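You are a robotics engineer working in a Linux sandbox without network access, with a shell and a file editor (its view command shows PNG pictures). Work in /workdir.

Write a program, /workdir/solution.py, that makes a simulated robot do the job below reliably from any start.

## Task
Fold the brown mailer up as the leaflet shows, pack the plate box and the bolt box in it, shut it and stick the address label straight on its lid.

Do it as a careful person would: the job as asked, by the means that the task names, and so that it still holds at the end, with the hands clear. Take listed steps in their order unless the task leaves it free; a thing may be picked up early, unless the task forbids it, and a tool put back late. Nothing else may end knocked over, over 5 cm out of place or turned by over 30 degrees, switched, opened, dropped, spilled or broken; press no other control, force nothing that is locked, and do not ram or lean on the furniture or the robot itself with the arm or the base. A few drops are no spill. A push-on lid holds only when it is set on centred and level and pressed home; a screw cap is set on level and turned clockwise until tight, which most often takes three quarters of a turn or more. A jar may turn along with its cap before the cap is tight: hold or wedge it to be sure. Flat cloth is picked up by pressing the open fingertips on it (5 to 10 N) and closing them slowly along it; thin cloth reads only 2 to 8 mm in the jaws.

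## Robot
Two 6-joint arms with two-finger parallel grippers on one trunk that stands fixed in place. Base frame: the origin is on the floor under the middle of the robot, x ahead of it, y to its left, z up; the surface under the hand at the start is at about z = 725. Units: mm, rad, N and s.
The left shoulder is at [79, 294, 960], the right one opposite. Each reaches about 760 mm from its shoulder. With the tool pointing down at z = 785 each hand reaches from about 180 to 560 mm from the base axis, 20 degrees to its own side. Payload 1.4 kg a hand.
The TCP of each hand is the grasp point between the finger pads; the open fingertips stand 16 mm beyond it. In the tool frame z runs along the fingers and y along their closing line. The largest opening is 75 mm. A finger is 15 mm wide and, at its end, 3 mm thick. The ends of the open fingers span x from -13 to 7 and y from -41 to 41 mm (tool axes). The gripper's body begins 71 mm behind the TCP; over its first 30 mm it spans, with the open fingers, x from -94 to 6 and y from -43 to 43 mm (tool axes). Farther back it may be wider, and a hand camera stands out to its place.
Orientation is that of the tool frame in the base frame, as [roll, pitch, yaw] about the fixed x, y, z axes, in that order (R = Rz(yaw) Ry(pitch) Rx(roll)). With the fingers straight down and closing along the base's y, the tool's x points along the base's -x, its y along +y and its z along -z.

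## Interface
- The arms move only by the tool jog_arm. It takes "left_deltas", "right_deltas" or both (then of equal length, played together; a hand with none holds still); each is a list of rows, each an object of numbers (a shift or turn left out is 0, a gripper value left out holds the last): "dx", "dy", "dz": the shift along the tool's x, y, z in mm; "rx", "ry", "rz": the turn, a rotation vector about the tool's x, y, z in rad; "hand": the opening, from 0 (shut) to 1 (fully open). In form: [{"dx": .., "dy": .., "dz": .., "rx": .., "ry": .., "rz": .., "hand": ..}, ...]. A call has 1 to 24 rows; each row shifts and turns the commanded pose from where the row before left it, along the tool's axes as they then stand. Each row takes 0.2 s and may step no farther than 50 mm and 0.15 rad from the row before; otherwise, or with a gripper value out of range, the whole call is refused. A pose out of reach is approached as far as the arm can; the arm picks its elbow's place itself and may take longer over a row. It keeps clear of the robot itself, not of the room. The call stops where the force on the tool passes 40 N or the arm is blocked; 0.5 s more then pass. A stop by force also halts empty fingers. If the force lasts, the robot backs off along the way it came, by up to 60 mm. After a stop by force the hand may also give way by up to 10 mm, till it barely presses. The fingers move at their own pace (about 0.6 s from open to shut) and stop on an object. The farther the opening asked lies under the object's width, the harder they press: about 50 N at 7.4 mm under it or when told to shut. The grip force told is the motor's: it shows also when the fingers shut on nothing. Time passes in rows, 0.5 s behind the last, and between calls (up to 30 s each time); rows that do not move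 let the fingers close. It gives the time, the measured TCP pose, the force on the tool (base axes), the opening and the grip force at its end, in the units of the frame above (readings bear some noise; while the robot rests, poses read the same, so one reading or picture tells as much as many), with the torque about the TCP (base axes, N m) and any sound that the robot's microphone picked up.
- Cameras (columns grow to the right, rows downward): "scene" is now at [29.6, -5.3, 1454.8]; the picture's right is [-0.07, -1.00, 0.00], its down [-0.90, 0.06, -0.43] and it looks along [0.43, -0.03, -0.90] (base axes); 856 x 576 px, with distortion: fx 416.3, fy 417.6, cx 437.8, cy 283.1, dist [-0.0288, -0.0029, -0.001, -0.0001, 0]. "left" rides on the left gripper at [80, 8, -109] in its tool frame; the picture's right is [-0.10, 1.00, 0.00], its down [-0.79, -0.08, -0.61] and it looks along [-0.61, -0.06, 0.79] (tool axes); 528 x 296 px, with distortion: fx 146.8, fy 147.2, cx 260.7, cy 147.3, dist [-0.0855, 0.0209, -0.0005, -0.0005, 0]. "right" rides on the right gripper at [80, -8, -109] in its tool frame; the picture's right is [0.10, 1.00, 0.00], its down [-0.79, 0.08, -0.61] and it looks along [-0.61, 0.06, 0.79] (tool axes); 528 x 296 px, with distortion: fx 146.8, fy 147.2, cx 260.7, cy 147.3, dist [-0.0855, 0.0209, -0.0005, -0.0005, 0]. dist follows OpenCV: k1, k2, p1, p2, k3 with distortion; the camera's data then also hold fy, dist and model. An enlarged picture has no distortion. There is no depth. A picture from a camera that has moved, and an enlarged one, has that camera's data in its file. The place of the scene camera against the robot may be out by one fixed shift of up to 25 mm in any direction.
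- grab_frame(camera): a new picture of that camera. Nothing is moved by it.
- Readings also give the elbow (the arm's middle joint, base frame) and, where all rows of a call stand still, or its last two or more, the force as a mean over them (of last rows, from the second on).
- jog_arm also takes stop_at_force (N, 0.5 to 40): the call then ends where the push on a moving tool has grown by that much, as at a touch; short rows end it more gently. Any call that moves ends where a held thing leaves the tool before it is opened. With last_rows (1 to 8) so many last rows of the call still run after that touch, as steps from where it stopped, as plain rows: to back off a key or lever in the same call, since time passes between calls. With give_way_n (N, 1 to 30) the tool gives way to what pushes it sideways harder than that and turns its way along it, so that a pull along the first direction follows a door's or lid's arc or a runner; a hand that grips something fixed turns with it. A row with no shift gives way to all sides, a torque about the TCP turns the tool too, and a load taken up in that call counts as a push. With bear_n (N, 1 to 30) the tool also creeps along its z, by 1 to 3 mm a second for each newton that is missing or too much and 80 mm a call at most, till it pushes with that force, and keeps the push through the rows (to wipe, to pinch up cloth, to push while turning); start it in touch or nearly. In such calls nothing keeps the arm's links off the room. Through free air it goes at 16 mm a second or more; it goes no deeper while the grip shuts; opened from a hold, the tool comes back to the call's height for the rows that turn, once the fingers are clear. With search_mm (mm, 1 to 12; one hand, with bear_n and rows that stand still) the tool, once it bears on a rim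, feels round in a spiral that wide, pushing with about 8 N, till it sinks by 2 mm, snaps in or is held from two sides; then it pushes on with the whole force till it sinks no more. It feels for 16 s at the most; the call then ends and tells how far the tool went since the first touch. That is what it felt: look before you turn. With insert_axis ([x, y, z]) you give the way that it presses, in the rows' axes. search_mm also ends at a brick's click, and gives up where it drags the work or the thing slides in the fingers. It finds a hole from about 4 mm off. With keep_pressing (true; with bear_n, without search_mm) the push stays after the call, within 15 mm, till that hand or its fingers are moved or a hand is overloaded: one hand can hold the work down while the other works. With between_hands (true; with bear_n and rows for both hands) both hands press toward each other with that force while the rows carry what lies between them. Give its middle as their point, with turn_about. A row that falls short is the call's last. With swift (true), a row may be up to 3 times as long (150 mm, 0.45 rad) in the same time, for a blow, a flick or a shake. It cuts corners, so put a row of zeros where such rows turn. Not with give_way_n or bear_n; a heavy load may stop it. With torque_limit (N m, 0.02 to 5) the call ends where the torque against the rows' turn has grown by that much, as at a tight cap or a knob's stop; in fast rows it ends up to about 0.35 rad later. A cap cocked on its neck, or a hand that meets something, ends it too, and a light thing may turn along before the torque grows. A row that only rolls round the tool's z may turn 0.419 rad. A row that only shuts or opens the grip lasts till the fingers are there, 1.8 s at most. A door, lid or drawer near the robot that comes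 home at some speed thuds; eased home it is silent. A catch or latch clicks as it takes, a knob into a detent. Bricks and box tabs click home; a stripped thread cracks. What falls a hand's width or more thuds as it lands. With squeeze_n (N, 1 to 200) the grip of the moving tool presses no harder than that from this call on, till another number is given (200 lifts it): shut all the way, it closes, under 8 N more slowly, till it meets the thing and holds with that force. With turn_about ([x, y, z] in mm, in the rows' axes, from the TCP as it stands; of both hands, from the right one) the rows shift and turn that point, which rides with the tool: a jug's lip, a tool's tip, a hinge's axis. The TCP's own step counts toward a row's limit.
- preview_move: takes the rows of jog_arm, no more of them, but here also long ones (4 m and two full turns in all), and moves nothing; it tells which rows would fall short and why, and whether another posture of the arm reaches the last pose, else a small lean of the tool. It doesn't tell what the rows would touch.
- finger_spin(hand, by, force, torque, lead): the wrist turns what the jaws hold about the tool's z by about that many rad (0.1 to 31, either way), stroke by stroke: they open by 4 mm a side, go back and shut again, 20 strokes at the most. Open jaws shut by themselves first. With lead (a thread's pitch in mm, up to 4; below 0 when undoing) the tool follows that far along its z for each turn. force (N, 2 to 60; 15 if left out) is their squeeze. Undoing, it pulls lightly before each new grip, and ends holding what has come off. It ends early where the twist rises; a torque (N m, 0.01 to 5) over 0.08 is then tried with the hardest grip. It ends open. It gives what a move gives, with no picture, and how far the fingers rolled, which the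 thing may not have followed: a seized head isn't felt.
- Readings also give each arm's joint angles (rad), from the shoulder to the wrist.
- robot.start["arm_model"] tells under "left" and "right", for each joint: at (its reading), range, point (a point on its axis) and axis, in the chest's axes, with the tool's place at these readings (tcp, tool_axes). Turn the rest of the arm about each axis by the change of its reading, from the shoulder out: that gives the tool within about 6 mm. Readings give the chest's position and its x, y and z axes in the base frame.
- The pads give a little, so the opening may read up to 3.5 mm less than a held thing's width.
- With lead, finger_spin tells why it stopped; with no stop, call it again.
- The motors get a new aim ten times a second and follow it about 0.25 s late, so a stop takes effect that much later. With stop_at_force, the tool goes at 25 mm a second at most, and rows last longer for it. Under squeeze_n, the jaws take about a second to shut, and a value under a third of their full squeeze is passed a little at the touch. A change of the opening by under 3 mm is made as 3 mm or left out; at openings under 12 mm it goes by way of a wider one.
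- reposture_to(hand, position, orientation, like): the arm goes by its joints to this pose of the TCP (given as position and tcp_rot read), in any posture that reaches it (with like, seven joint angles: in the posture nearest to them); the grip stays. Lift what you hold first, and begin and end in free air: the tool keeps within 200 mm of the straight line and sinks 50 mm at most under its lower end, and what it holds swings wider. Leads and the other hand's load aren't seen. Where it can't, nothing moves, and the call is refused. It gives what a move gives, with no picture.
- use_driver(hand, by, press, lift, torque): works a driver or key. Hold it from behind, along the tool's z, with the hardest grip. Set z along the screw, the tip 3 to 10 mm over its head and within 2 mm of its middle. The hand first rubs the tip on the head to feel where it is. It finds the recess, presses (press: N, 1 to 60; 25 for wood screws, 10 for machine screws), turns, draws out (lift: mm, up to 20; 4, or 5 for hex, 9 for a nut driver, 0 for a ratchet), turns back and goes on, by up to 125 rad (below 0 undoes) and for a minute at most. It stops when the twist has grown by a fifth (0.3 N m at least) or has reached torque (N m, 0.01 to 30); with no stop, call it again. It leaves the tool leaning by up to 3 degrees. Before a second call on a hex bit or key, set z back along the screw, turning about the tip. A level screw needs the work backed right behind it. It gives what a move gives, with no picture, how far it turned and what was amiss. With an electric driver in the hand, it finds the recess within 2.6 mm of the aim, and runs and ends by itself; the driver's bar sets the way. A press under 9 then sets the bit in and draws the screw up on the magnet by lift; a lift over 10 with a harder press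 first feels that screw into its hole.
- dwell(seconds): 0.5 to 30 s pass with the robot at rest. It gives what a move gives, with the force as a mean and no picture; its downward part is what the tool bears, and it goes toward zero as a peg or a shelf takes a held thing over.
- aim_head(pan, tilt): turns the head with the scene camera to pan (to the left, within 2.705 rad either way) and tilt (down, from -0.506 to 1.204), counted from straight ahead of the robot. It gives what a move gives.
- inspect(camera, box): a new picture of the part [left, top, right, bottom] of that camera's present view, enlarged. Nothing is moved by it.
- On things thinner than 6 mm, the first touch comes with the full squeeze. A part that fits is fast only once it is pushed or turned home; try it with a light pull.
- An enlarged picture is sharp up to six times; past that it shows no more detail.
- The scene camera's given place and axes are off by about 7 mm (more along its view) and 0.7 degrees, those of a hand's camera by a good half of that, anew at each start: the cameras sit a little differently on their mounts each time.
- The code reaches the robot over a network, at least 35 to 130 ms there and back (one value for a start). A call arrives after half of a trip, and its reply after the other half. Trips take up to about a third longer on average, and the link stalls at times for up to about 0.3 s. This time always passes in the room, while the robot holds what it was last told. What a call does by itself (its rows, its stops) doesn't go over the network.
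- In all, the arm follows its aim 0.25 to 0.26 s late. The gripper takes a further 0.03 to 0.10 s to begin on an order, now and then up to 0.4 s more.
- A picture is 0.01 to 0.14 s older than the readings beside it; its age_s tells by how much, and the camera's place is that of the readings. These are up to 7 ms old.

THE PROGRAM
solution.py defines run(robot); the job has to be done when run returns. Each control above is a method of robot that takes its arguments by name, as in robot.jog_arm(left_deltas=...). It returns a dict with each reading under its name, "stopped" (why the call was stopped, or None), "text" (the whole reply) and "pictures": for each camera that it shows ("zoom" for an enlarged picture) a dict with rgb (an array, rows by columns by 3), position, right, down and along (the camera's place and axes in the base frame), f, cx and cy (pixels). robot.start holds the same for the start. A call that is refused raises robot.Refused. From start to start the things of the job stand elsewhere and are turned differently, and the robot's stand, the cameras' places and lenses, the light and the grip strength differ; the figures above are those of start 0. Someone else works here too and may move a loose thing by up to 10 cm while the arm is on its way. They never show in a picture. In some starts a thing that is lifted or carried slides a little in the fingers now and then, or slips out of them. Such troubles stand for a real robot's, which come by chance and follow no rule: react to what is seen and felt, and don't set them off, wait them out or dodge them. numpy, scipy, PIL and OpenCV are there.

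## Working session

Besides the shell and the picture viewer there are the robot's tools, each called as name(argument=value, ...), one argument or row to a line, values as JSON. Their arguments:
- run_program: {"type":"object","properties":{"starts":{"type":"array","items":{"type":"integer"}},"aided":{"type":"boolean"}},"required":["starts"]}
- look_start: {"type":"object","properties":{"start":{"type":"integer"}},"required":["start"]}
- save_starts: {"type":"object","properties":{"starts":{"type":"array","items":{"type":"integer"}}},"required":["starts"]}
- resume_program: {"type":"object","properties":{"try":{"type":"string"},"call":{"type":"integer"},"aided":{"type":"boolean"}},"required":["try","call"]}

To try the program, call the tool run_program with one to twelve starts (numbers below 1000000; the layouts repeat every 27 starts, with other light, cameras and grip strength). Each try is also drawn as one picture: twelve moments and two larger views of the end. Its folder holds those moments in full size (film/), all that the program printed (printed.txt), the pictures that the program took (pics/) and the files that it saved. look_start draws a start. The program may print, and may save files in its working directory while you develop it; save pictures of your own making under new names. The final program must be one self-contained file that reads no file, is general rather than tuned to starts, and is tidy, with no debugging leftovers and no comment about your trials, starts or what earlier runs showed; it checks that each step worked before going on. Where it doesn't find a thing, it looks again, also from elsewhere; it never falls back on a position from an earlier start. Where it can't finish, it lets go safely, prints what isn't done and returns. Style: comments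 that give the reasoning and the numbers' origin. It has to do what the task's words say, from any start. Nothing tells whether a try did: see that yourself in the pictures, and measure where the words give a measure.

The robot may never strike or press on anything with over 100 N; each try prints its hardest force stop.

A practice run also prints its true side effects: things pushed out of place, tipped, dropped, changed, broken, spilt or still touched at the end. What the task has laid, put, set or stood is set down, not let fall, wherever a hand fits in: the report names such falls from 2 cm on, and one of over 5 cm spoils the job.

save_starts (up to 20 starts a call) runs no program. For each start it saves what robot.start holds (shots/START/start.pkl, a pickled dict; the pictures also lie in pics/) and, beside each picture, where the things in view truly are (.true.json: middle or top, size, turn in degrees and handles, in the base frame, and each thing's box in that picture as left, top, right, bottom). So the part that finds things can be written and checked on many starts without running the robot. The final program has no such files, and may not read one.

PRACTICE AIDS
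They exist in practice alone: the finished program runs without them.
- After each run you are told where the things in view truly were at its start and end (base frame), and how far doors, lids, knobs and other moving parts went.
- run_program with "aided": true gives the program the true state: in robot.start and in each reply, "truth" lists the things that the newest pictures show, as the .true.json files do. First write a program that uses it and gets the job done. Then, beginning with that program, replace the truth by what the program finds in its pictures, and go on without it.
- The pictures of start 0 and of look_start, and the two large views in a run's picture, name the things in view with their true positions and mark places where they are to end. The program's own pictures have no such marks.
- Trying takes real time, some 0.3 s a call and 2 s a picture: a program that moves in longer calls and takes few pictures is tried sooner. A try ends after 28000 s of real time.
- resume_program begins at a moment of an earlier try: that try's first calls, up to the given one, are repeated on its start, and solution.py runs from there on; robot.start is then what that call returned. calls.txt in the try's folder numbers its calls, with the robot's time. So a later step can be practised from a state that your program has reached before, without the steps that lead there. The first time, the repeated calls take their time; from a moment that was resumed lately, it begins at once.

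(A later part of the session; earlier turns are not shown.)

run_program(
  starts=[16],
)

```text
start 16: the program ran to its end; ended at 32 s after 25 calls; force stops 0; side effects: none; picture: runs/005_start16/film.png
truly, at the start (base frame, mm): brown mailer middle [406.0, 136.0, 726.0], turned -72.0 degrees; plate box middle [373.0, 502.0, 735.0], turned 87.0 degrees; brown mailer inside top [410.0, 137.0, 728.0], turned -72.0 degrees; bolt box middle [476.0, 530.0, 734.0], turned 159.0 degrees; address label middle [416.0, -249.0, 800.0], turned -66.0 degrees; label feeder middle [458.0, -231.0, 762.0], turned -66.0 degrees; brown mailer left inner wall middle [342.0, 335.0, 726.0], turned to 0.0 degrees (shut 90.0, open 0.0); brown mailer left wall top middle [353.0, 302.0, 726.0], turned to 0.0 degrees (shut 90.0, open 0.0); brown mailer left outer wall middle [363.0, 269.0, 726.0], turned to 0.0 degrees (shut 90.0, open 0.0); brown mailer left front ear middle [278.0, 234.0, 726.0], turned to -0.0 degrees (shut 90.0, open 0.0); brown mailer left back ear middle [453.0, 290.0, 726.0], turned to 0.0 degrees (shut 90.0, open 0.0); brown mailer front wall middle [318.0, 107.0, 726.0], turned to 0.0 degrees (shut 90.0, open 0.0); brown mailer left lid wing middle [546.0, 307.0, 726.0], turned to 0.0 degrees (shut 90.0, open 0.0); brown mailer back wall middle [495.0, 164.0, 726.0], turned to -0.0 degrees (shut 90.0, open 0.0); brown mailer right inner wall middle [470.0, -64.0, 726.0], turned to 0.0 degrees (shut 90.0, open 0.0); brown mailer lid middle [582.0, 192.0, 726.0], turned to -0.0 degrees (shut 90.0, open 0.0)
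truly, at the end (base frame, mm): brown mailer middle [406.0, 136.0, 726.0], turned -72.0 degrees; plate box middle [373.0, 502.0, 735.0], turned 87.0 degrees; brown mailer inside top [410.0, 137.0, 728.0], turned -72.0 degrees; bolt box middle [476.0, 530.0, 734.0], turned 159.0 degrees; address label middle [416.0, -249.0, 800.0], turned -66.0 degrees; label feeder middle [458.0, -231.0, 762.0], turned -66.0 degrees; brown mailer left inner wall middle [342.0, 335.0, 726.0], turned to 0.0 degrees (shut 90.0, open 0.0); brown mailer left wall top middle [353.0, 302.0, 726.0], turned to 0.0 degrees (shut 90.0, open 0.0); brown mailer left outer wall middle [363.0, 269.0, 726.0], turned to 0.0 degrees (shut 90.0, open 0.0); brown mailer left back ear middle [453.0, 290.0, 726.0], turned to 0.0 degrees (shut 90.0, open 0.0); brown mailer left front ear middle [278.0, 234.0, 726.0], turned to -0.0 degrees (shut 90.0, open 0.0); brown mailer left lid wing middle [546.0, 307.0, 726.0], turned to 0.0 degrees (shut 90.0, open 0.0); brown mailer back wall middle [495.0, 164.0, 726.0], turned to -0.0 degrees (shut 90.0, open 0.0); brown mailer front wall middle [318.0, 107.0, 726.0], turned to 0.0 degrees (shut 90.0, open 0.0); brown mailer lid middle [582.0, 192.0, 726.0], turned to -0.0 degrees (shut 90.0, open 0.0); brown mailer right inner wall middle [470.0, -64.0, 726.0], turned to 0.0 degrees (shut 90.0, open 0.0)
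truly, parts that move: brown mailer left inner wall turns from 90 (shut) to 0 (open) degrees: 0 at the start, 0 to 0 on the way, 0 at the end; brown mailer left wall top turns from 90 (shut) to 0 (open) degrees: 0 at the start, 0 to 0 on the way, 0 at the end; brown mailer left outer wall turns from 90 (shut) to 0 (open) degrees: 0 at the start, 0 to 0 on the way, 0 at the end; brown mailer left front ear turns from 90 (shut) to 0 (open) degrees: -0 at the start, -0 to -0 on the way, -0 at the end; brown mailer left back ear turns from 90 (shut) to 0 (open) degrees: 0 at the start, 0 to 0 on the way, 0 at the end; brown mailer front wall turns from 90 (shut) to 0 (open) degrees: 0 at the start, 0 to 0 on the way, 0 at the end; brown mailer left lid wing turns from 90 (shut) to 0 (open) degrees: 0 at the start, 0 to 0 on the way, 0 at the end; brown mailer back wall turns from 90 (shut) to 0 (open) degrees: -0 at the start, -0 to -0 on the way, -0 at the end
dx': 0} 1 cmd [ 406.9  135.1 1024.3] err [-41.1  60.2  -4.4] [-0.5 -1.1 -0.1] F [-1.2, -0.1, -1.0] None []
6.0 {'dy': 30} 6 cmd [ 408.1  315.1 1023.5] err [-41.   61.2  -4.6] [ 0.2 -0.8  0.1] F [-2.6, 0.0, -1.3] None []
7.2 {'dx': 30} 3 cmd [ 318.1  315.7 1023.1] err [-40.3  61.6  -4.8] [ 0.3 -0.1 -0.1] F [2.0, 0.7, 1.8] None []
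9.6 {'dx': -10} 9 cmd [ 408.1  315.1 1023.5] err [-41.7  62.9  -5.3] [ 0.3 -0.8  0. ] F [-1.9, -0.4, -1.6] None []
13.8 {'dy': -10} 18 cmd [ 406.9  135.1 1024.3] err [-40.   61.1  -4.7] [-0.8 -1.  -0.1] F [-1.4, 0.7, -1.0] None []
16.2 {'dy': 20} 9 cmd [ 408.1  315.1 1023.5] err [-42.6  61.4  -4.6] [ 0.3 -0.7  0.1] F [-1.9, -0.3, -0.3] None []
17.6 {'dy': -45} 4 cmd [ 406.9  135.1 1024.3] err [-42.9  61.3  -4.9] [-0.6 -0.7  0.1] F [-2.4, 0.5, -1.6] None []
19.0 {'dy': 45} 4 cmd [ 408.1  315.1 1023.5] err [-41.9  60.1  -4.4] [ 0.2 -0.9  0. ] F [0.5, 0.4, 0.3] None []
20.4 {'dz': 45} 4 cmd [408.8 314.3 843.5] err [-38.1  62.1  -2.7] [ 0.2 -0.9  0. ] F [-0.2, 0.6, 0.7] None []
21.8 {'dz': -45} 4 cmd [ 408.1  315.1 1023.5] err [-42.5  61.   -5.3] [ 0.2 -0.8  0. ] F [-2.4, -0.3, -1.0] None []
22.6 {'dy': -20} 1 cmd [ 408.   295.1 1023.6] err [-40.5  63.2  -6.3] [ 0.2 -0.5  0. ] F [1.7, 0.6, 1.6] None []
23.4 {'dy': -20} 1 cmd [ 407.8  275.1 1023.6] err [-40.3  62.8  -6.1] [-0.1 -0.3 -0. ] F [1.3, 1.1, -0.2] None []
24.2 {'dy': -20} 1 cmd [ 407.7  255.1 1023.7] err [-41.6  62.6  -6.1] [-0.1 -0.2 -0. ] F [1.4, 0.5, 0.6] None []
25.0 {'dy': -20} 1 cmd [ 407.6  235.1 1023.8] err [-41.4  61.7  -6.2] [-0.1 -0.2 -0.1] F [-1.4, -0.2, -1.2] None []
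25.8 {'dy': -20} 1 cmd [ 407.4  215.1 1023.9] err [-41.9  62.   -6.1] [-0.2 -0.1 -0.1] F [-1.3, 0.5, -0.6] None []
26.6 {'dy': -20} 1 cmd [ 407.3  195.1 1024. ] err [-43.2  61.4  -5.8] [-0.3 -0.3 -0.1] F [-0.7, 0.7, -0.7] None []
27.4 {'dy': -20} 1 cmd [ 407.2  175.1 1024.1] err [-42.2  61.   -4. ] [-0.6 -0.7 -0. ] F [-3.6, 0.4, -1.9] None []
28.2 {'dy': -20} 1 cmd [ 407.   155.1 1024.2] err [-42.2  60.1  -4.2] [-0.6 -0.7 -0. ] F [-0.5, 1.8, 0.4] None []
29.1 {'dy': 40} 1 cmd [ 407.3  195.1 1024. ] err [-40.   57.7  -5.3] [-0.5 -0.3 -0.1] F [2.2, -0.2, 0.7] None []
29.9 {'dy': 40} 1 cmd [ 407.6  235.1 1023.8] err [-40.9  58.7  -5.2] [-0.2 -0.2  0.1] F [2.2, 0.0, 1.1] None []
30.8 {'dy': 40} 1 cmd [ 407.8  275.1 1023.6] err [-42.6  59.5  -5. ] [-0.1 -0.3  0.1] F [-2.4, -0.6, -1.2] None []
31.6 {'dy': 40} 1 cmd [ 408.1  315.1 1023.5] err [-41.4  60.3  -4.9] [ 0.1 -0.6  0.1] F [-2.3, -0.2, -2.5] None []
```

```bash
cd /workdir/runs/; cat $(ls -d * | tail -1)/printed.txt
```

```text
1.0 {'dx': -30} 3 cmd [ 408.1  315.1 1023.5] err [-40.9   0.6  -1.7] [-0.1 -0.7 -0. ] F [-1.4, 0.5, -1.9] None ['left hand out of reach, approached as far as the arm can: row 2 (row 2: joint 4 at its end (1 is at the shoulder); short by 11.0 mm and 0.0 rad)']
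1.8 {'dx': 0} 1 cmd [ 408.1  315.1 1023.5] err [-40.9   0.7  -1.7] [-0.1 -0.7 -0. ] F [-0.5, 0.5, -0.1] None []
3.4 {'dy': -30} 6 cmd [ 406.9  135.1 1024.3] err [-41.1  60.3  -4.4] [-0.5 -1.1 -0.1] F [-0.5, -0.4, -0.6] None ['left hand out of reach, approached as far as the arm can: row 5 (row 5: joint 4 at its end (1 is at the shoulder); short by 31.0 mm and 0.0 rad)']
4.2 {'dx': 0} 1 cmd [ 406.9  135.1 1024.3] err [-41.1  60.2  -4.4] [-0.5 -1.1 -0.1] F [-1.2, -0.1, -1.0] None []
6.0 {'dy': 30} 6 cmd [ 408.1  315.1 1023.5] err [-41.   61.2  -4.6] [ 0.2 -0.8  0.1] F [-2.6, 0.0, -1.3] None []
7.2 {'dx': 30} 3 cmd [ 318.1  315.7 1023.1] err [-40.3  61.6  -4.8] [ 0.3 -0.1 -0.1] F [2.0, 0.7, 1.8] None []
9.6 {'dx': -10} 9 cmd [ 408.1  315.1 1023.5] err [-41.7  62.9  -5.3] [ 0.3 -0.8  0. ] F [-1.9, -0.4, -1.6] None []
13.8 {'dy': -10} 18 cmd [ 406.9  135.1 1024.3] err [-40.   61.1  -4.7] [-0.8 -1.  -0.1] F [-1.4, 0.7, -1.0] None []
16.2 {'dy': 20} 9 cmd [ 408.1  315.1 1023.5] err [-42.6  61.4  -4.6] [ 0.3 -0.7  0.1] F [-1.9, -0.3, -0.3] None []
17.6 {'dy': -45} 4 cmd [ 406.9  135.1 1024.3] err [-42.9  61.3  -4.9] [-0.6 -0.7  0.1] F [-2.4, 0.5, -1.6] None []
19.0 {'dy': 45} 4 cmd [ 408.1  315.1 1023.5] err [-41.9  60.1  -4.4] [ 0.2 -0.9  0. ] F [0.5, 0.4, 0.3] None []
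20.4 {'dz': 45} 4 cmd [408.8 314.3 843.5] err [-38.1  62.1  -2.7] [ 0.2 -0.9  0. ] F [-0.2, 0.6, 0.7] None []
21.8 {'dz': -45} 4 cmd [ 408.1  315.1 1023.5] err [-42.5  61.   -5.3] [ 0.2 -0.8  0. ] F [-2.4, -0.3, -1.0] None []
22.6 {'dy': -20} 1 cmd [ 408.   295.1 1023.6] err [-40.5  63.2  -6.3] [ 0.2 -0.5  0. ] F [1.7, 0.6, 1.6] None []
23.4 {'dy': -20} 1 cmd [ 407.8  275.1 1023.6] err [-40.3  62.8  -6.1] [-0.1 -0.3 -0. ] F [1.3, 1.1, -0.2] None []
24.2 {'dy': -20} 1 cmd [ 407.7  255.1 1023.7] err [-41.6  62.6  -6.1] [-0.1 -0.2 -0. ] F [1.4, 0.5, 0.6] None []
25.0 {'dy': -20} 1 cmd [ 407.6  235.1 1023.8] err [-41.4  61.7  -6.2] [-0.1 -0.2 -0.1] F [-1.4, -0.2, -1.2] None []
25.8 {'dy': -20} 1 cmd [ 407.4  215.1 1023.9] err [-41.9  62.   -6.1] [-0.2 -0.1 -0.1] F [-1.3, 0.5, -0.6] None []
26.6 {'dy': -20} 1 cmd [ 407.3  195.1 1024. ] err [-43.2  61.4  -5.8] [-0.3 -0.3 -0.1] F [-0.7, 0.7, -0.7] None []
27.4 {'dy': -20} 1 cmd [ 407.2  175.1 1024.1] err [-42.2  61.   -4. ] [-0.6 -0.7 -0. ] F [-3.6, 0.4, -1.9] None []
28.2 {'dy': -20} 1 cmd [ 407.   155.1 1024.2] err [-42.2  60.1  -4.2] [-0.6 -0.7 -0. ] F [-0.5, 1.8, 0.4] None []
29.1 {'dy': 40} 1 cmd [ 407.3  195.1 1024. ] err [-40.   57.7  -5.3] [-0.5 -0.3 -0.1] F [2.2, -0.2, 0.7] None []
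29.9 {'dy': 40} 1 cmd [ 407.6  235.1 1023.8] err [-40.9  58.7  -5.2] [-0.2 -0.2  0.1] F [2.2, 0.0, 1.1] None []
30.8 {'dy': 40} 1 cmd [ 407.8  275.1 1023.6] err [-42.6  59.5  -5. ] [-0.1 -0.3  0.1] F [-2.4, -0.6, -1.2] None []
31.6 {'dy': 40} 1 cmd [ 408.1  315.1 1023.5] err [-41.4  60.3  -4.9] [ 0.1 -0.6  0.1] F [-2.3, -0.2, -2.5] None []
```

```bash
cd /workdir
cat > dev.py <<'E'
import numpy as np, cv2, json, os, pickle
from scipy.spatial.transform import Rotation as Ro
np.set_printoptions(precision=1,suppress=True,linewidth=200)
A=np.array
def unit(v): v=A(v,float); return v/np.linalg.norm(v)
def rot(v): return Ro.from_rotvec(v).as_matrix()
def rv(R): return Ro.from_matrix(R).as_rotvec()
def Rz(d): return rot([0,0,np.radians(d)])
def Rx(d): return rot([np.radians(d),0,0])
def Ry(d): return rot([0,np.radians(d),0])
DOWN=np.diag([-1.,1,-1])
def frame(z,x):
    z=unit(z); x=A(x,float); x=unit(x-z*(x@z)); return np.column_stack([x,np.cross(z,x),z])
def pose(r,h): return A(r[h+'_position']), Ro.from_euler('xyz',r[h+'_tcp_rot']).as_matrix()
J=[0,1,3,4,5,6]
class Kin:
    def __init__(s,m,chest=(0,0,960)):
        s.at=A(m['at'])[J]; s.rng=A(m['range'])[J]; s.pt=A(m['point'])[J]+chest
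        s.ax=A([unit(m['axis'][j]) for j in J]); s.p0=A(m['tcp'])+chest
        u,_,v=np.linalg.svd(A(m['tool_axes']).T); s.R0=u@v
    def chain(s,q):
        R=np.eye(3); t=np.zeros(3); pts=[];axs=[]
        for i in range(6):
            pts.append(R@s.pt[i]+t); axs.append(R@s.ax[i])
            Q=cv2.Rodrigues(s.ax[i]*(q[i]-s.at[i]))[0]
            t=R@(s.pt[i]-Q@s.pt[i])+t; R=R@Q
        return R@s.p0+t,R@s.R0,A(pts),A(axs)
    def fk(s,q): return s.chain(q)[:2]
    def ik(s,p,R,q=None,n=40):
        q=s.at.copy() if q is None else A(q,float)
        for _ in range(n):
            a,B,pts,axs=s.chain(q)
            e=np.r_[(p-a)/200,cv2.Rodrigues(R@B.T)[0].ravel()]
            if e@e<1e-8: break
            Jm=np.vstack([np.cross(axs,a-pts).T/200,axs.T])
            d=np.linalg.solve(Jm.T@Jm+1e-3*np.eye(6),Jm.T@e)
            q=q+d*min(1,0.4/np.abs(d).max())
        m=np.minimum(q-s.rng[:,0],s.rng[:,1]-q)
        return q,(m.min() if e@e<1e-4 else -9),int(m.argmin())+1
def project(c,P):
    P=np.atleast_2d(A(P,float))-c['position']
    z=P@c['along']; x=P@c['right']/z; y=P@c['down']/z
    if 'dist' in c:
        k1,k2,p1,p2,k3=c['dist']; r2=x*x+y*y; g=1+r2*(k1+r2*(k2+r2*k3))
        x,y=x*g+2*p1*x*y+p2*(r2+2*x*x),y*g+p1*(r2+2*y*y)+2*p2*x*y
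    return np.column_stack([c['cx']+c['f']*x,c['cy']+c.get('fy',c['f'])*y])
def rays(c,uv):
    uv=np.atleast_2d(A(uv,float))
    K=A([[c['f'],0,c['cx']],[0,c.get('fy',c['f']),c['cy']],[0,0,1]])
    xy=cv2.undistortPointsIter(uv.reshape(-1,1,2),K,A(c.get('dist',np.zeros(5)),float),None,None,(3,30,1e-6)).reshape(-1,2)
    return xy[:,:1]*c['right']+xy[:,1:]*c['down']+c['along']
def onplane(c,uv,z):
    d=rays(c,uv); return c['position']+d*((z-c['position'][2])/d[:,2:])
def loadpic(path):
    c={k:(A(v) if isinstance(v,list) else v) for k,v in json.load(open(path.replace('.png','.json'))).items()}
    c['rgb']=cv2.imread(path)[:,:,::-1]; return c
SH={'brown mailer ':'','left ':'L','right ':'R','outer wall':'out','inner wall':'in','wall top':'top','front ear':'fe','back ear':'be','lid wing':'wing','front wall':'FRONT','back wall':'BACK'}
def short(n):
    for a,b in SH.items(): n=n.replace(a,b)
    return n
class Bot:
    def __init__(s,robot):
        s.robot=robot; s.r=robot.start; s.n=0
        m=robot.start.get('arm_model') or pickle.load(open('/workdir/shots/0/start.pkl','rb'))['arm_model']
        s.kin={h:Kin(m[h]) for h in('left','right')}
        s.cmd={h:pose(s.r,h) for h in s.kin}; s.T={}; s.note(s.r); s.verbose=True; s.strip=[]
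    def note(s,r):
        for t in r.get('truth') or []: s.T[t['name']]=t
    def pose(s,h): return pose(s.r,h)
    def q(s,h): return A(s.r[h+'_joint angles'])[J]
    def F(s,h): return A(s.r.get(h+'_mean force',s.r[h+'_ft_force']))
    def move(s,left=None,right=None,step=30,turn=0.13,tag='',**kw):
        """waypoints: (p,R) or (p,R,hand)"""
        W={h:(w if isinstance(w,list) else [w]) for h,w in(('left',left),('right',right)) if w is not None}
        n=max(len(w) for w in W.values())
        cur=dict(s.cmd); rows={h:[] for h in W}; ends=[]
        for i in range(n):
            tg={h:w[min(i,len(w)-1)] for h,w in W.items()}
            k=max(1,*[int(np.ceil(max(np.linalg.norm(t[0]-cur[h][0])/step,np.linalg.norm(rv(cur[h][1].T@t[1]))/turn)-1e-6)) for h,t in tg.items()])
            a=dict(cur)
            for j in range(1,k+1):
                for h,t in tg.items():
                    p=a[h][0]+(A(t[0])-a[h][0])*j/k; R=a[h][1]@rot(rv(a[h][1].T@t[1])*j/k)
                    row=dict(zip(('dx','dy','dz','rx','ry','rz'),map(float,np.r_[cur[h][1].T@(p-cur[h][0]),rv(cur[h][1].T@R)])))
                    if len(t)>2: row['hand']=float(t[2])
                    rows[h].append(row); cur[h]=(p,R)
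                ends.append(dict(cur))
        for i in range(0,len(ends),24):
            s.r=r=s.robot.jog_arm(**{h+'_deltas':w[i:i+24] for h,w in rows.items()},**kw)
            s.cmd=ends[min(i+23,len(ends)-1)]
            extra=[l for l in r['text'].split('\n') if not l.startswith(('left_','right_','chest','time','head','left joints','right joints'))]
            bad=r['stopped'] or 'out of reach' in r['text'] or 'bear_n' in kw or 'give_way_n' in kw
            if s.verbose or extra:
                print(f"{r['time_s']:.0f}s {tag}",*[f"{h[0]} {s.pose(h)[0]} e{s.pose(h)[0]-s.cmd[h][0]} F{s.F(h)} w{r[h+'_gripper_width']:.0f}" for h in W],*[e[:160] for e in extra])
            if bad:
                for h in W: s.cmd[h]=s.pose(h)
                if r['stopped'] or 'out of reach' in r['text']: return False
        return True
    def shift(s,h,d,**kw): return s.move(**{h:(s.cmd[h][0]+A(d,float),s.cmd[h][1])},**kw)
    def grip(s,h,w,**kw): return s.move(**{h:(*s.cmd[h],w)},**kw)
    def pic(s,cam='scene',box=None):
        r=s.robot.grab_frame(camera=cam) if box is None else s.robot.inspect(camera=cam,box=[int(b) for b in box])
        s.note(r); s.last=r; c=r['pictures'][cam if box is None else 'zoom']
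        if box is None and cam=='scene': s.scene=c
        return c
    def snap(s,tag='',at=None,half=130,cam='scene'):
        if cam=='scene':
            if not hasattr(s,'scene'): s.pic()
            if at is None: at=A(s.T['brown mailer']['centre'])+[20,0,30]
            u,v=project(s.scene,at)[0]
            u=np.clip(u,half,856-half); hv=half*576/856; v=np.clip(v,hv,576-hv)
            c=s.pic('scene',[u-half,v-hv,u+half,v+hv])
        else: c=s.pic(cam)
        im=cv2.resize(c['rgb'][:,:,::-1],(642,432),interpolation=cv2.INTER_AREA)
        im=(255*(im/255.)**0.7).astype('uint8')
        cv2.putText(im,f'{len(s.strip)} {tag}',(5,22),0,0.7,(0,255,255),2); s.strip.append(im)
        for k in range(0,len(s.strip),9):
            L=s.strip[k:k+9]; L=L+[im*0]*(-len(L)%3)
            cv2.imwrite(f'strip{k//9}.jpg',np.vstack([np.hstack(L[i:i+3]) for i in range(0,len(L),3)]))
        tr=s.last.get('truth') or []
        print('  SNAP',len(s.strip)-1,tag,*sorted(f"{short(t['name'])}={t['now']:.0f}" for t in tr if 'now' in t),*[f"| {t['centre']} yaw {t['yaw']} tilt {t['tilt']}" for t in tr if t['name']=='brown mailer'])
        return c
    def mailer(s):
        t=s.T['brown mailer']; return A([*t['centre'][:2],725.]),Rz(t['yaw'])
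TIP=A([-2.,0,16])
def tip(p,R,*hand): return (A(p,float)-R@TIP,R,*hand)
E
cat > solution.py <<'E'
import sys; sys.path.insert(0,'/workdir')
from dev import *
def run(robot):
    b=Bot(robot); sc=b.pic()
    p=A([330,120,960.]); v=unit(p-sc['position'])
    out=[]
    for name,R in (('sideY',frame(np.cross(v,[1,0,0])*-1 if np.cross(v,[1,0,0])[1]>0 else np.cross(v,[1,0,0]),[-1,0,0])),):
        z=R[:,2]; x=np.cross(v,z); x*=np.sign(-x[0]); R1=frame(z,x); R2=frame(z,-v)
        for n,R in(('y',R1),('x',R2)):
            print(b.kin['left'].ik(p,R))
            for w in (1,0):
                b.move(left=(p,R,w)); b.grip('left',w)
                u,vv=project(sc,p-R[:,2]*60)[0]
                c=b.pic('scene',[u-104,vv-70,u+104,vv+70]); out.append((c,b.pose('left')))
    pickle.dump(out,open('grip.pkl','wb'))
E
cat > last.sh <<'E'
#!/bin/bash
d=$(ls -dt /workdir/runs/*/ | head -1); echo $d; cut -c1-${W:-260} $d/printed.txt | tail -${1:-100}; for f in $d/strip*.jpg; do [ -f $f ] && cp $f /workdir/tmp/; done; true
E
chmod +x last.sh
```

```text
(no output)
```

run_program(
  starts=[16],
)

```text
start 16: the program ran to its end; ended at 12 s after 13 calls; force stops 0; side effects: none; picture: runs/006_start16/film.png
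truly, at the start (base frame, mm): brown mailer middle [406.0, 136.0, 726.0], turned -72.0 degrees; plate box middle [373.0, 502.0, 735.0], turned 87.0 degrees; brown mailer inside top [410.0, 137.0, 728.0], turned -72.0 degrees; bolt box middle [476.0, 530.0, 734.0], turned 159.0 degrees; address label middle [416.0, -249.0, 800.0], turned -66.0 degrees; label feeder middle [458.0, -231.0, 762.0], turned -66.0 degrees; brown mailer left inner wall middle [342.0, 335.0, 726.0], turned to 0.0 degrees (shut 90.0, open 0.0); brown mailer left wall top middle [353.0, 302.0, 726.0], turned to 0.0 degrees (shut 90.0, open 0.0); brown mailer left outer wall middle [363.0, 269.0, 726.0], turned to 0.0 degrees (shut 90.0, open 0.0); brown mailer left front ear middle [278.0, 234.0, 726.0], turned to -0.0 degrees (shut 90.0, open 0.0); brown mailer left back ear middle [453.0, 290.0, 726.0], turned to 0.0 degrees (shut 90.0, open 0.0); brown mailer front wall middle [318.0, 107.0, 726.0], turned to 0.0 degrees (shut 90.0, open 0.0); brown mailer left lid wing middle [546.0, 307.0, 726.0], turned to 0.0 degrees (shut 90.0, open 0.0); brown mailer back wall middle [495.0, 164.0, 726.0], turned to -0.0 degrees (shut 90.0, open 0.0); brown mailer right inner wall middle [470.0, -64.0, 726.0], turned to 0.0 degrees (shut 90.0, open 0.0); brown mailer lid middle [582.0, 192.0, 726.0], turned to -0.0 degrees (shut 90.0, open 0.0)
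truly, at the end (base frame, mm): brown mailer middle [406.0, 136.0, 726.0], turned -72.0 degrees; plate box middle [373.0, 502.0, 735.0], turned 87.0 degrees; brown mailer inside top [410.0, 137.0, 728.0], turned -72.0 degrees; bolt box middle [476.0, 530.0, 734.0], turned 159.0 degrees; address label middle [416.0, -249.0, 800.0], turned -66.0 degrees; brown mailer front wall middle [318.0, 107.0, 726.0], turned to 0.0 degrees (shut 90.0, open 0.0); brown mailer left front ear middle [278.0, 234.0, 726.0], turned to -0.0 degrees (shut 90.0, open 0.0); brown mailer right front ear middle [359.0, -18.0, 726.0], turned to -0.0 degrees (shut 90.0, open 0.0); brown mailer left outer wall middle [363.0, 269.0, 726.0], turned to 0.0 degrees (shut 90.0, open 0.0); brown mailer right outer wall middle [449.0, 2.0, 726.0], turned to 0.0 degrees (shut 90.0, open 0.0); brown mailer back wall middle [495.0, 164.0, 726.0], turned to -0.0 degrees (shut 90.0, open 0.0); label feeder middle [458.0, -231.0, 762.0], turned -66.0 degrees; brown mailer left wall top middle [353.0, 302.0, 726.0], turned to 0.0 degrees (shut 90.0, open 0.0); brown mailer right wall top middle [459.0, -31.0, 726.0], turned to 0.0 degrees (shut 90.0, open 0.0); brown mailer left back ear middle [453.0, 290.0, 726.0], turned to 0.0 degrees (shut 90.0, open 0.0); brown mailer right back ear middle [534.0, 37.0, 726.0], turned to 0.0 degrees (shut 90.0, open 0.0)
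truly, parts that move: brown mailer left inner wall turns from 90 (shut) to 0 (open) degrees: 0 at the start, 0 to 0 on the way, 0 at the end; brown mailer left wall top turns from 90 (shut) to 0 (open) degrees: 0 at the start, 0 to 0 on the way, 0 at the end; brown mailer left outer wall turns from 90 (shut) to 0 (open) degrees: 0 at the start, 0 to 0 on the way, 0 at the end; brown mailer left front ear turns from 90 (shut) to 0 (open) degrees: -0 at the start, -0 to -0 on the way, -0 at the end; brown mailer left back ear turns from 90 (shut) to 0 (open) degrees: 0 at the start, 0 to 0 on the way, 0 at the end; brown mailer front wall turns from 90 (shut) to 0 (open) degrees: 0 at the start, 0 to 0 on the way, 0 at the end; brown mailer left lid wing turns from 90 (shut) to 0 (open) degrees: 0 at the start, 0 to 0 on the way, 0 at the end; brown mailer back wall turns from 90 (shut) to 0 (open) degrees: -0 at the start, -0 to -0 on the way, -0 at the end
(array([ 0.1,  0.2,  2.2,  0.5,  0.2, -0.2]), np.float64(0.18461554941995093), 5)
3s  l [332.4 121.3 960.9] e[2.4 1.3 0.9] F[ 0.3  0.9 -0.4] w75
4s  l [332.5 121.4 960.8] e[2.5 1.4 0.8] F[0.4 0.4 0.2] w75
5s  l [331.2 121.  960.2] e[1.2 1.  0.2] F[0.6 0.3 0.2] w0
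6s  l [331.1 121.  960.2] e[1.1 1.  0.2] F[0.4 0.2 0.4] w0
(array([0. , 0.3, 2.3, 0.4, 0.2, 1.2]), np.float64(0.1756003631427294), 5)
9s  l [330.2 119.6 959.5] e[ 0.2 -0.4 -0.5] F[-0.7 -1.3 -0.5] w74
10s  l [330.5 119.2 959.7] e[ 0.5 -0.8 -0.3] F[ 1.   0.1 -0.2] w74
12s  l [329.  119.  958.7] e[-1.  -1.  -1.3] F[-0.1 -0.2  0.1] w0
12s  l [329.  119.  958.8] e[-1.  -1.  -1.2] F[-0.4 -0.4 -0.2] w0
```

```bash
cd /workdir; ./last.sh; python3 - <<'E'
from dev import *
import glob
out=pickle.load(open(sorted(glob.glob('runs/*/grip.pkl'))[-1],'rb'))
ims=[]
for i,(c,(p,R)) in enumerate(out):
    # resample on the tool plane, 4 px/mm
    a,z=np.meshgrid(np.arange(-110,110,.25),np.arange(-180,40,.25),indexing='ij')
    ax=R[:,0] if i<2 else R[:,1]
    P=p+a.reshape(-1,1)*ax+z.reshape(-1,1)*R[:,2]
    uv=project(c,P).reshape(*a.shape,2).astype('f4')
    im=cv2.remap(c['rgb'][:,:,::-1],uv[...,0],uv[...,1],1); im=(255*(im/255.)**0.5).astype('uint8').copy()
    for k in range(-100,101,20):
        cv2.line(im,(0,(k+110)*4),(880,(k+110)*4),(0,255,255) if k==0 else (120,200,120),1); cv2.putText(im,str(k),(0,(k+110)*4),0,.5,(0,0,255),1)
    for k in range(-180,41,20):
        cv2.line(im,((k+180)*4,0),((k+180)*4,880),(0,255,255) if k==0 else (120,200,120),1); cv2.putText(im,str(k),((k+180)*4,15),0,.5,(0,0,255),1)
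    ims.append(im)
cv2.imwrite('tmp/a.jpg',np.vstack([np.hstack(ims[:2]),np.hstack(ims[2:])]))
E
```

```text
/workdir/runs/006_start16/
(array([ 0.1,  0.2,  2.2,  0.5,  0.2, -0.2]), np.float64(0.18461554941995093), 5)
3s  l [332.4 121.3 960.9] e[2.4 1.3 0.9] F[ 0.3  0.9 -0.4] w75
4s  l [332.5 121.4 960.8] e[2.5 1.4 0.8] F[0.4 0.4 0.2] w75
5s  l [331.2 121.  960.2] e[1.2 1.  0.2] F[0.6 0.3 0.2] w0
6s  l [331.1 121.  960.2] e[1.1 1.  0.2] F[0.4 0.2 0.4] w0
(array([0. , 0.3, 2.3, 0.4, 0.2, 1.2]), np.float64(0.1756003631427294), 5)
9s  l [330.2 119.6 959.5] e[ 0.2 -0.4 -0.5] F[-0.7 -1.3 -0.5] w74
10s  l [330.5 119.2 959.7] e[ 0.5 -0.8 -0.3] F[ 1.   0.1 -0.2] w74
12s  l [329.  119.  958.7] e[-1.  -1.  -1.3] F[-0.1 -0.2  0.1] w0
12s  l [329.  119.  958.8] e[-1.  -1.  -1.2] F[-0.4 -0.4 -0.2] w0
```

View /workdir/tmp/a.jpg

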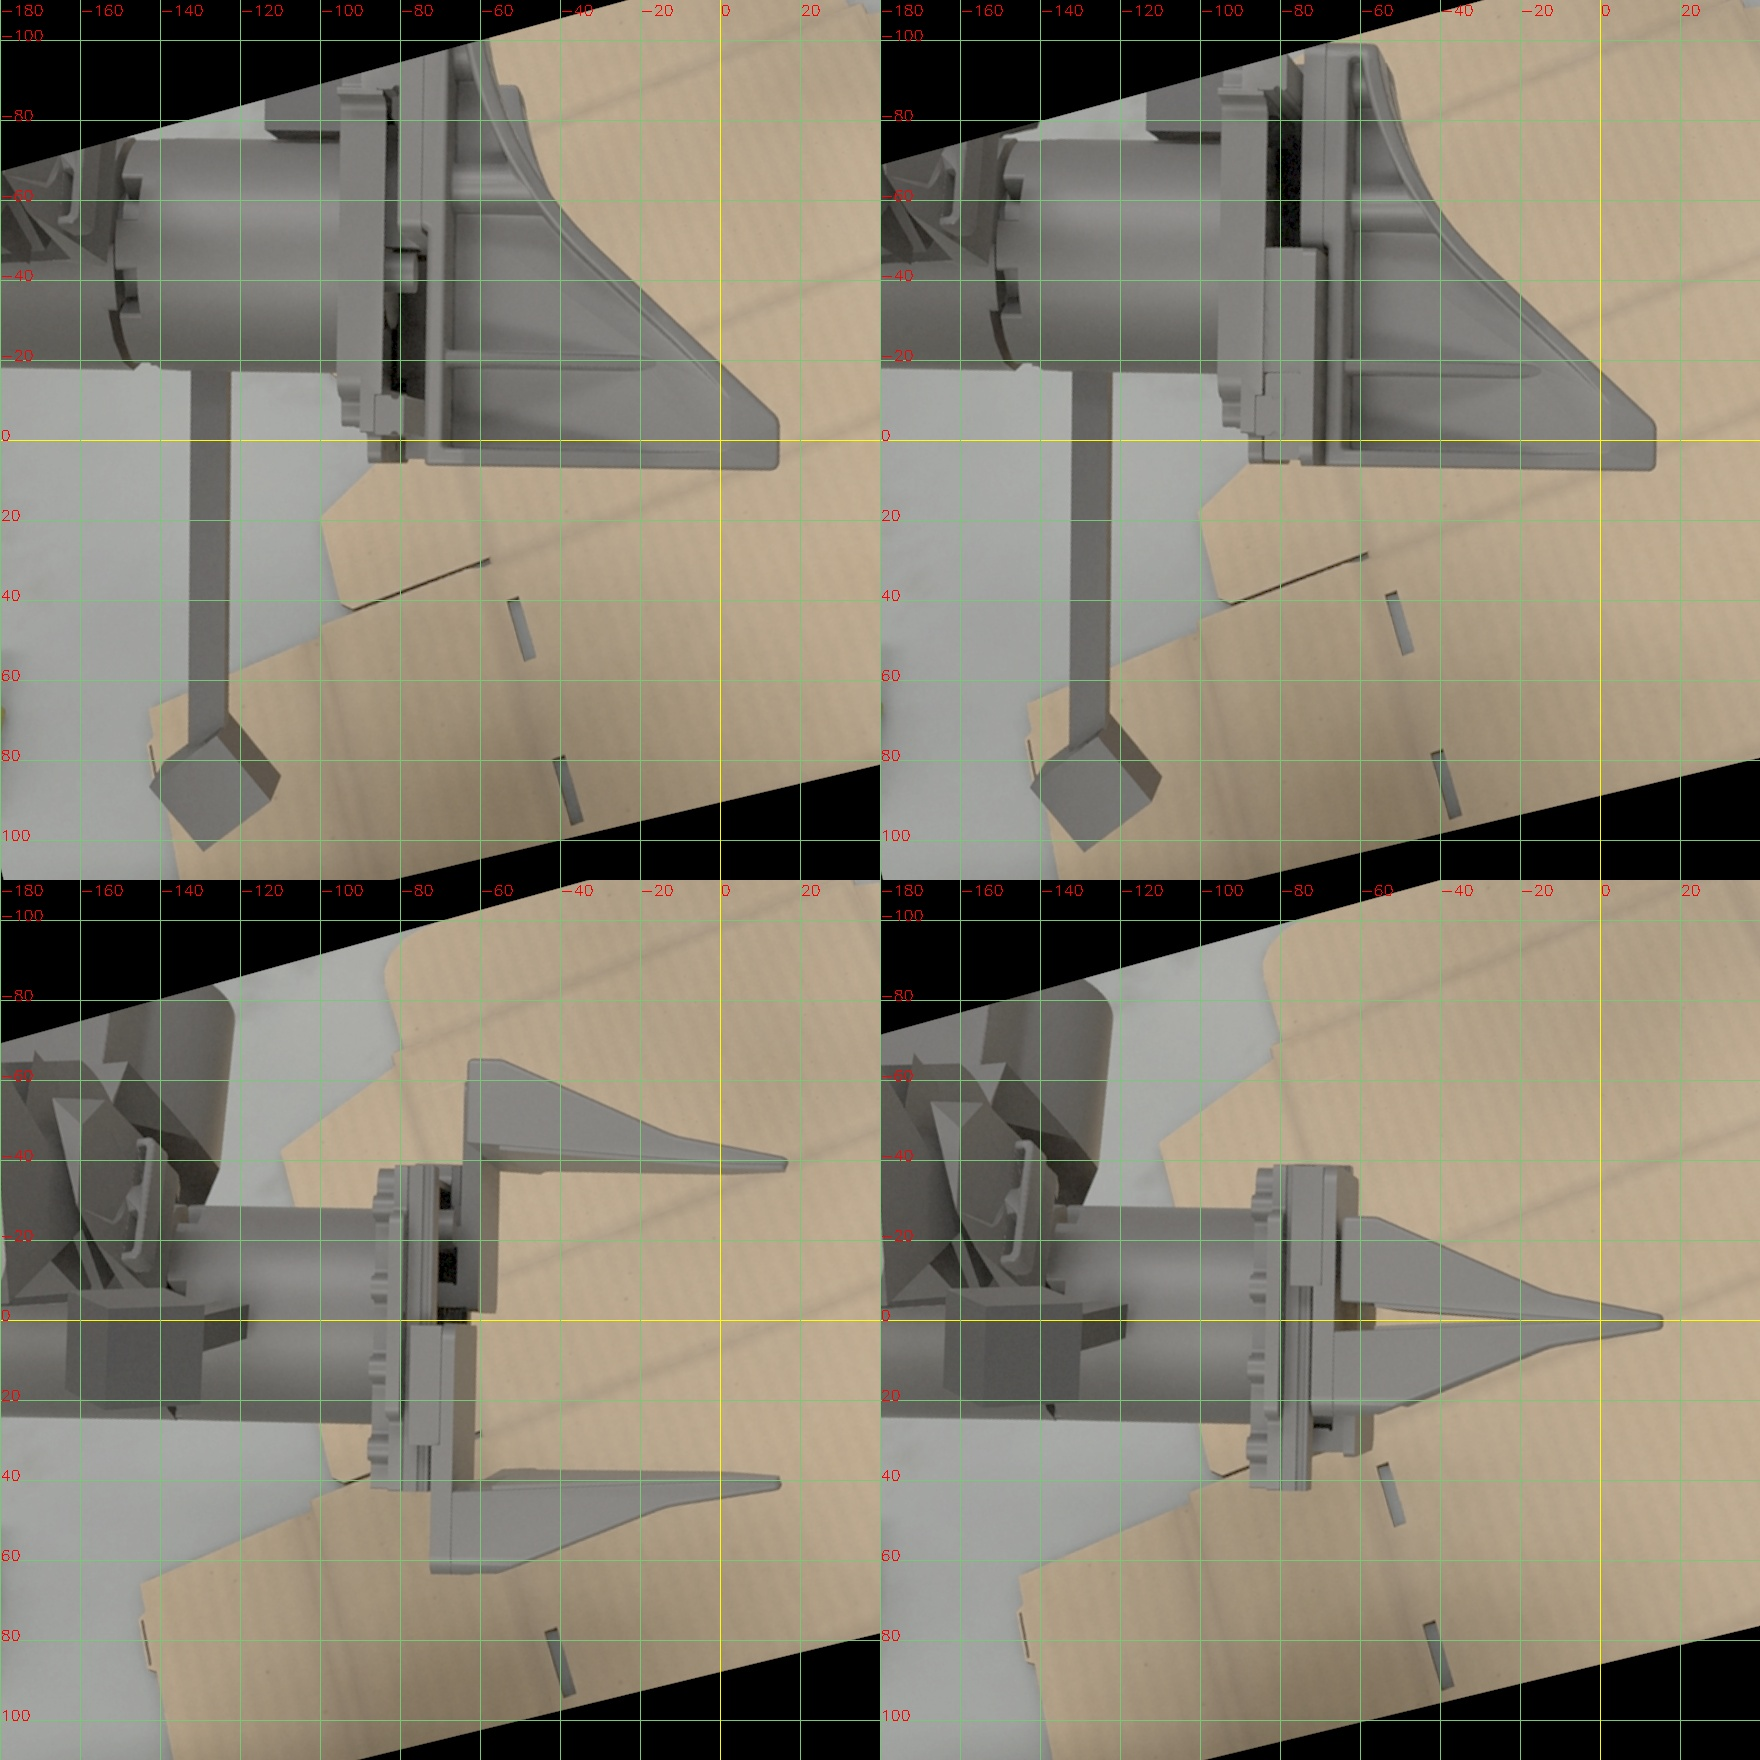

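```bash
cd /workdir
sed -i 's/^TIP=.*/TIP=A([1.,0,16])/' dev.py
cat >> dev.py <<'E'
def touch(b,h,p,R,f=3,above=15,depth=15,hand=0):
    """tip over p, then down until touch"""
    b.move(**{h:tip(A(p)+[0,0,above],R,hand)},tag='over')
    b.move(**{h:tip(A(p)+[0,0,-depth],R,hand)},step=3,stop_at_force=f,tag='touch')
    q,Q=b.pose(h); t=q+Q@TIP; print('   tip at',t); return t
E
cat > solution.py <<'E'
import sys; sys.path.insert(0,'/workdir')
from dev import *
def run(robot):
    b=Bot(robot); o,M=b.mailer(); W=lambda x,y,z=0:o+M@A([x,y,z],float)
    RL=frame(M@[np.sin(.5),0,-np.cos(.5)],M@[0,-1,0])
    RR=frame(M@[-np.sin(.4),0,-np.cos(.4)],M@[0,-1,0])
    b.move(left=tip(W(-256,0,100),RL,0),right=tip(W(30,0,100),RR,0))
    t=touch(b,'right',W(30,0,3),RR)
    for i in range(3): b.shift('right',[0,0,-3])
    t=touch(b,'left',W(-256,0,0),RL); z0=t[2]-725
    b.snap('touch')
    for x in (-248,-243,-238,-234,-230):
        b.move(left=tip(W(x,0,z0-1),RL),step=3)
    b.snap('pushed')
    def arc(a,r): return tip(W(-108-r*np.cos(np.radians(a)),0,z0+r*np.sin(np.radians(a))),RL)
    b.move(left=[arc(3,121),arc(6,119),arc(10,112)],step=3); b.snap('10')
    b.move(left=[arc(a,105) for a in (20,30,45)],step=10); b.snap('45')
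    b.move(left=[arc(a,100) for a in (60,75,90)],step=10); b.snap('90')
    b.move(left=[arc(90,100),tip(W(-200,0,120),RL),tip(W(-260,0,120),RL)],step=10); b.snap('released')
    robot.dwell(seconds=10); b.snap('10 s')
E
```

```text
(no output)
```

run_program(
  starts=[10],
  aided=true,
)

```text
start 10: the program ran to its end; ended at 40 s after 26 calls; force stops 0; side effects: kit box is still touched; picture: runs/007_start10/film.png
truly, at the start (base frame, mm): brown mailer middle [394.0, 21.0, 726.0], turned -90.0 degrees; plate box middle [336.0, 366.0, 735.0], turned -179.0 degrees; brown mailer inside top [398.0, 21.0, 728.0], turned -90.0 degrees; bolt box middle [536.0, 351.0, 734.0], turned 176.0 degrees; address label middle [570.0, -256.0, 800.0], turned -124.0 degrees; brown mailer left inner wall middle [394.0, 230.0, 726.0], turned to 0.0 degrees (shut 90.0, open 0.0); brown mailer left wall top middle [394.0, 196.0, 726.0], turned to 0.0 degrees (shut 90.0, open 0.0); brown mailer left outer wall middle [394.0, 161.0, 726.0], turned to 0.0 degrees (shut 90.0, open 0.0); brown mailer right front ear middle [302.0, -111.0, 726.0], turned to -0.0 degrees (shut 90.0, open 0.0); brown mailer front wall middle [301.0, 21.0, 726.0], turned to 0.0 degrees (shut 90.0, open 0.0); brown mailer left front ear middle [302.0, 153.0, 726.0], turned to -0.0 degrees (shut 90.0, open 0.0); brown mailer left back ear middle [486.0, 153.0, 726.0], turned to 0.0 degrees (shut 90.0, open 0.0); brown mailer right outer wall middle [394.0, -119.0, 726.0], turned to 0.0 degrees (shut 90.0, open 0.0); brown mailer right wall top middle [393.0, -154.0, 726.0], turned to 0.0 degrees (shut 90.0, open 0.0); brown mailer right inner wall middle [393.0, -188.0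, 726.0], turned to 0.0 degrees (shut 90.0, open 0.0); brown mailer right back ear middle [485.0, -112.0, 726.0], turned to 0.0 degrees (shut 90.0, open 0.0)
truly, at the end (base frame, mm): brown mailer middle [394.0, 18.0, 727.0], turned -90.0 degrees; plate box middle [336.0, 366.0, 735.0], turned -179.0 degrees; brown mailer inside top [398.0, 18.0, 728.0], turned -90.0 degrees; bolt box middle [536.0, 351.0, 734.0], turned 176.0 degrees; address label middle [570.0, -256.0, 800.0], turned -124.0 degrees; brown mailer back wall middle [487.0, 18.0, 726.0], turned to -0.0 degrees (shut 90.0, open 0.0); brown mailer front wall middle [301.0, 17.0, 727.0], turned to 0.0 degrees (shut 90.0, open 0.0); brown mailer right outer wall middle [394.0, -122.0, 727.0], turned to -0.0 degrees (shut 90.0, open 0.0); brown mailer right back ear middle [486.0, -114.0, 727.0], turned to 0.0 degrees (shut 90.0, open 0.0); brown mailer right front ear middle [303.0, -115.0, 727.0], turned to 0.0 degrees (shut 90.0, open 0.0); brown mailer right wall top middle [395.0, -157.0, 726.0], turned to -0.0 degrees (shut 90.0, open 0.0); brown mailer left inner wall middle [393.0, 227.0, 726.0], turned to 0.0 degrees (shut 90.0, open 0.0); brown mailer left wall top middle [393.0, 193.0, 726.0], turned to -0.0 degrees (shut 90.0, open 0.0); brown mailer left outer wall middle [393.0, 158.0, 727.0], turned to -0.0 degrees (shut 90.0, open 0.0); brown mailer right inner wall middle [395.0, -191.0, 726.0], turned to 0.0 degrees (shut 90.0, open 0.0); brown mailer lid middle [578.0, 18.0, 726.0], turned to 0.0 degrees (shut 90.0, open 0.0)
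truly, parts that move: brown mailer left inner wall turns from 90 (shut) to 0 (open) degrees: 0 at the start, 0 to 0 on the way, 0 at the end; brown mailer left wall top turns from 90 (shut) to 0 (open) degrees: 0 at the start, 0 to 0 on the way, -0 at the end; brown mailer left outer wall turns from 90 (shut) to 0 (open) degrees: 0 at the start, 0 to 0 on the way, -0 at the end; brown mailer right front ear turns from 90 (shut) to 0 (open) degrees: -0 at the start, -0 to -0 on the way, 0 at the end; brown mailer front wall turns from 90 (shut) to 0 (open) degrees: 0 at the start, 0 to 0 on the way, 0 at the end; brown mailer left front ear turns from 90 (shut) to 0 (open) degrees: -0 at the start, -0 to -0 on the way, 0 at the end; brown mailer left back ear turns from 90 (shut) to 0 (open) degrees: 0 at the start, 0 to 0 on the way, 0 at the end; brown mailer right outer wall turns from 90 (shut) to 0 (open) degrees: 0 at the start, 0 to 0 on the way, -0 at the end
2s  l [393.8 284.3 839.9] e[-1.2 -0.4  0.9] F[-2.1 -1.5  0.1] w0 r [392.5 -18.2 841.7] e[-2.5 -3.   2. ] F[-1.5 -0.7  0.5] w0
3s over r [395.3 -14.4 760.4] e[0.3 0.8 2.7] F[-0.8 -0.1  1. ] w0
6s touch r [394.8 -14.7 743.5] e[-0.2  0.5 15.8] F[0.4 1.2 0.2] w0 stopped in row 8 (right hand): the force on the tool changed by as much as was asked; the commanded pose now lies on the row's line, as far along as the tool go
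   tip at [393.8  -8.5 728.7]
6s  r [395.  -14.6 743.6] e[0.2 0.1 3.1] F[ 1.9  1.  -0.5] w0
7s  r [394.9 -14.8 743.1] e[ 0.1 -0.1  5.6] F[-0.9  0.   1.1] w0
8s  r [395.2 -15.1 742.6] e[ 0.4 -0.4  8.1] F[-0.6 -1.2  3.7] w0
9s over l [396.2 284.1 757.8] e[ 1.2 -0.6  3.8] F[-2.  -1.2  1.7] w0
11s touch l [395.  283.7 741.6] e[ 0.  -1.  17.6] F[ 0.1  0.1 -0.4] w0 stopped in row 7 (left hand): the force on the tool changed by as much as was asked; the commanded pose now lies on the row's line, as far along as the tool got
   tip at [394.  276.1 727.5]
  SNAP 0 touch BACK=-0 FRONT=0 Lbe=0 Lfe=0 Lin=-0 Lout=0 Ltop=-0 Rbe=0 Rfe=0 Rout=0 Rtop=-0 | [394.0, 21.0, 726.0] yaw -90.0 tilt 0
13s  l [395.3 281.9 741.5] e[0.3 5.2 0.9] F[2.8 2.6 1.9] w0
14s  l [395.9 279.2 741.6] e[0.9 7.5 1. ] F[0.5 3.4 1.9] w0
15s  l [396.5 275.3 741.7] e[1.5 8.6 1.1] F[1.2 2.6 1.9] w0
16s  l [396.3 268.2 741.9] e[1.3 5.5 1.3] F[0.3 1.8 1.8] w0
17s  l [396.6 267.1 741.7] e[1.6 8.4 1.1] F[0.1 2.8 1.9] w0
  SNAP 1 pushed BACK=-0 FRONT=0 Lbe=0 Lfe=0 Lin=-0 Lout=0 Ltop=-0 Rbe=0 Rfe=0 Rout=0 Rtop=-0 | [394.0, 20.0, 727.0] yaw -90.0 tilt 0
20s  l [394.7 249.9 757.9] e[-0.3  2.9 -3.1] F[-0.5  0.3  0. ] w0
  SNAP 2 10 BACK=-0 FRONT=0 Lbe=0 Lfe=0 Lin=0 Lout=0 Ltop=0 Rbe=0 Rfe=0 Rout=0 Rtop=-0 | [394.0, 18.0, 727.0] yaw -90.0 tilt 0
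22s  l [393.4 213.9 811.5] e[-1.6  3.  -4.3] F[-0.4 -0.4 -1.1] w0
  SNAP 3 45 BACK=-0 FRONT=0 Lbe=0 Lfe=0 Lin=0 Lout=0 Ltop=0 Rbe=0 Rfe=0 Rout=0 Rtop=-0 | [394.0, 18.0, 727.0] yaw -90.0 tilt 0
25s  l [393.9 138.5 841.2] e[-1.1  1.8 -0.4] F[-1.7  0.9  1.1] w0
  SNAP 4 90 BACK=-0 FRONT=0 Lbe=0 Lfe=0 Lin=0 Lout=0 Ltop=0 Rbe=0 Rfe=0 Rout=0 Rtop=-0 | [394.0, 18.0, 727.0] yaw -90.0 tilt 0
29s  l [394.1 288.2 859.5] e[-0.9 -0.5  0.5] F[-2.5 -1.4  0.6] w0
  SNAP 5 released BACK=-0 FRONT=0 Lin=0 Lout=0 Ltop=-0 Rbe=0 Rfe=0 Rin=-0 Rout=0 Rtop=-0 lid=0 | [394.0, 18.0, 727.0] yaw -90.0 tilt 0
  SNAP 6 10 s BACK=-0 FRONT=0 Lin=0 Lout=-0 Ltop=-0 Rbe=0 Rfe=0 Rin=0 Rout=-0 Rtop=-0 lid=0 | [394.0, 18.0, 727.0] yaw -90.0 tilt 0
```

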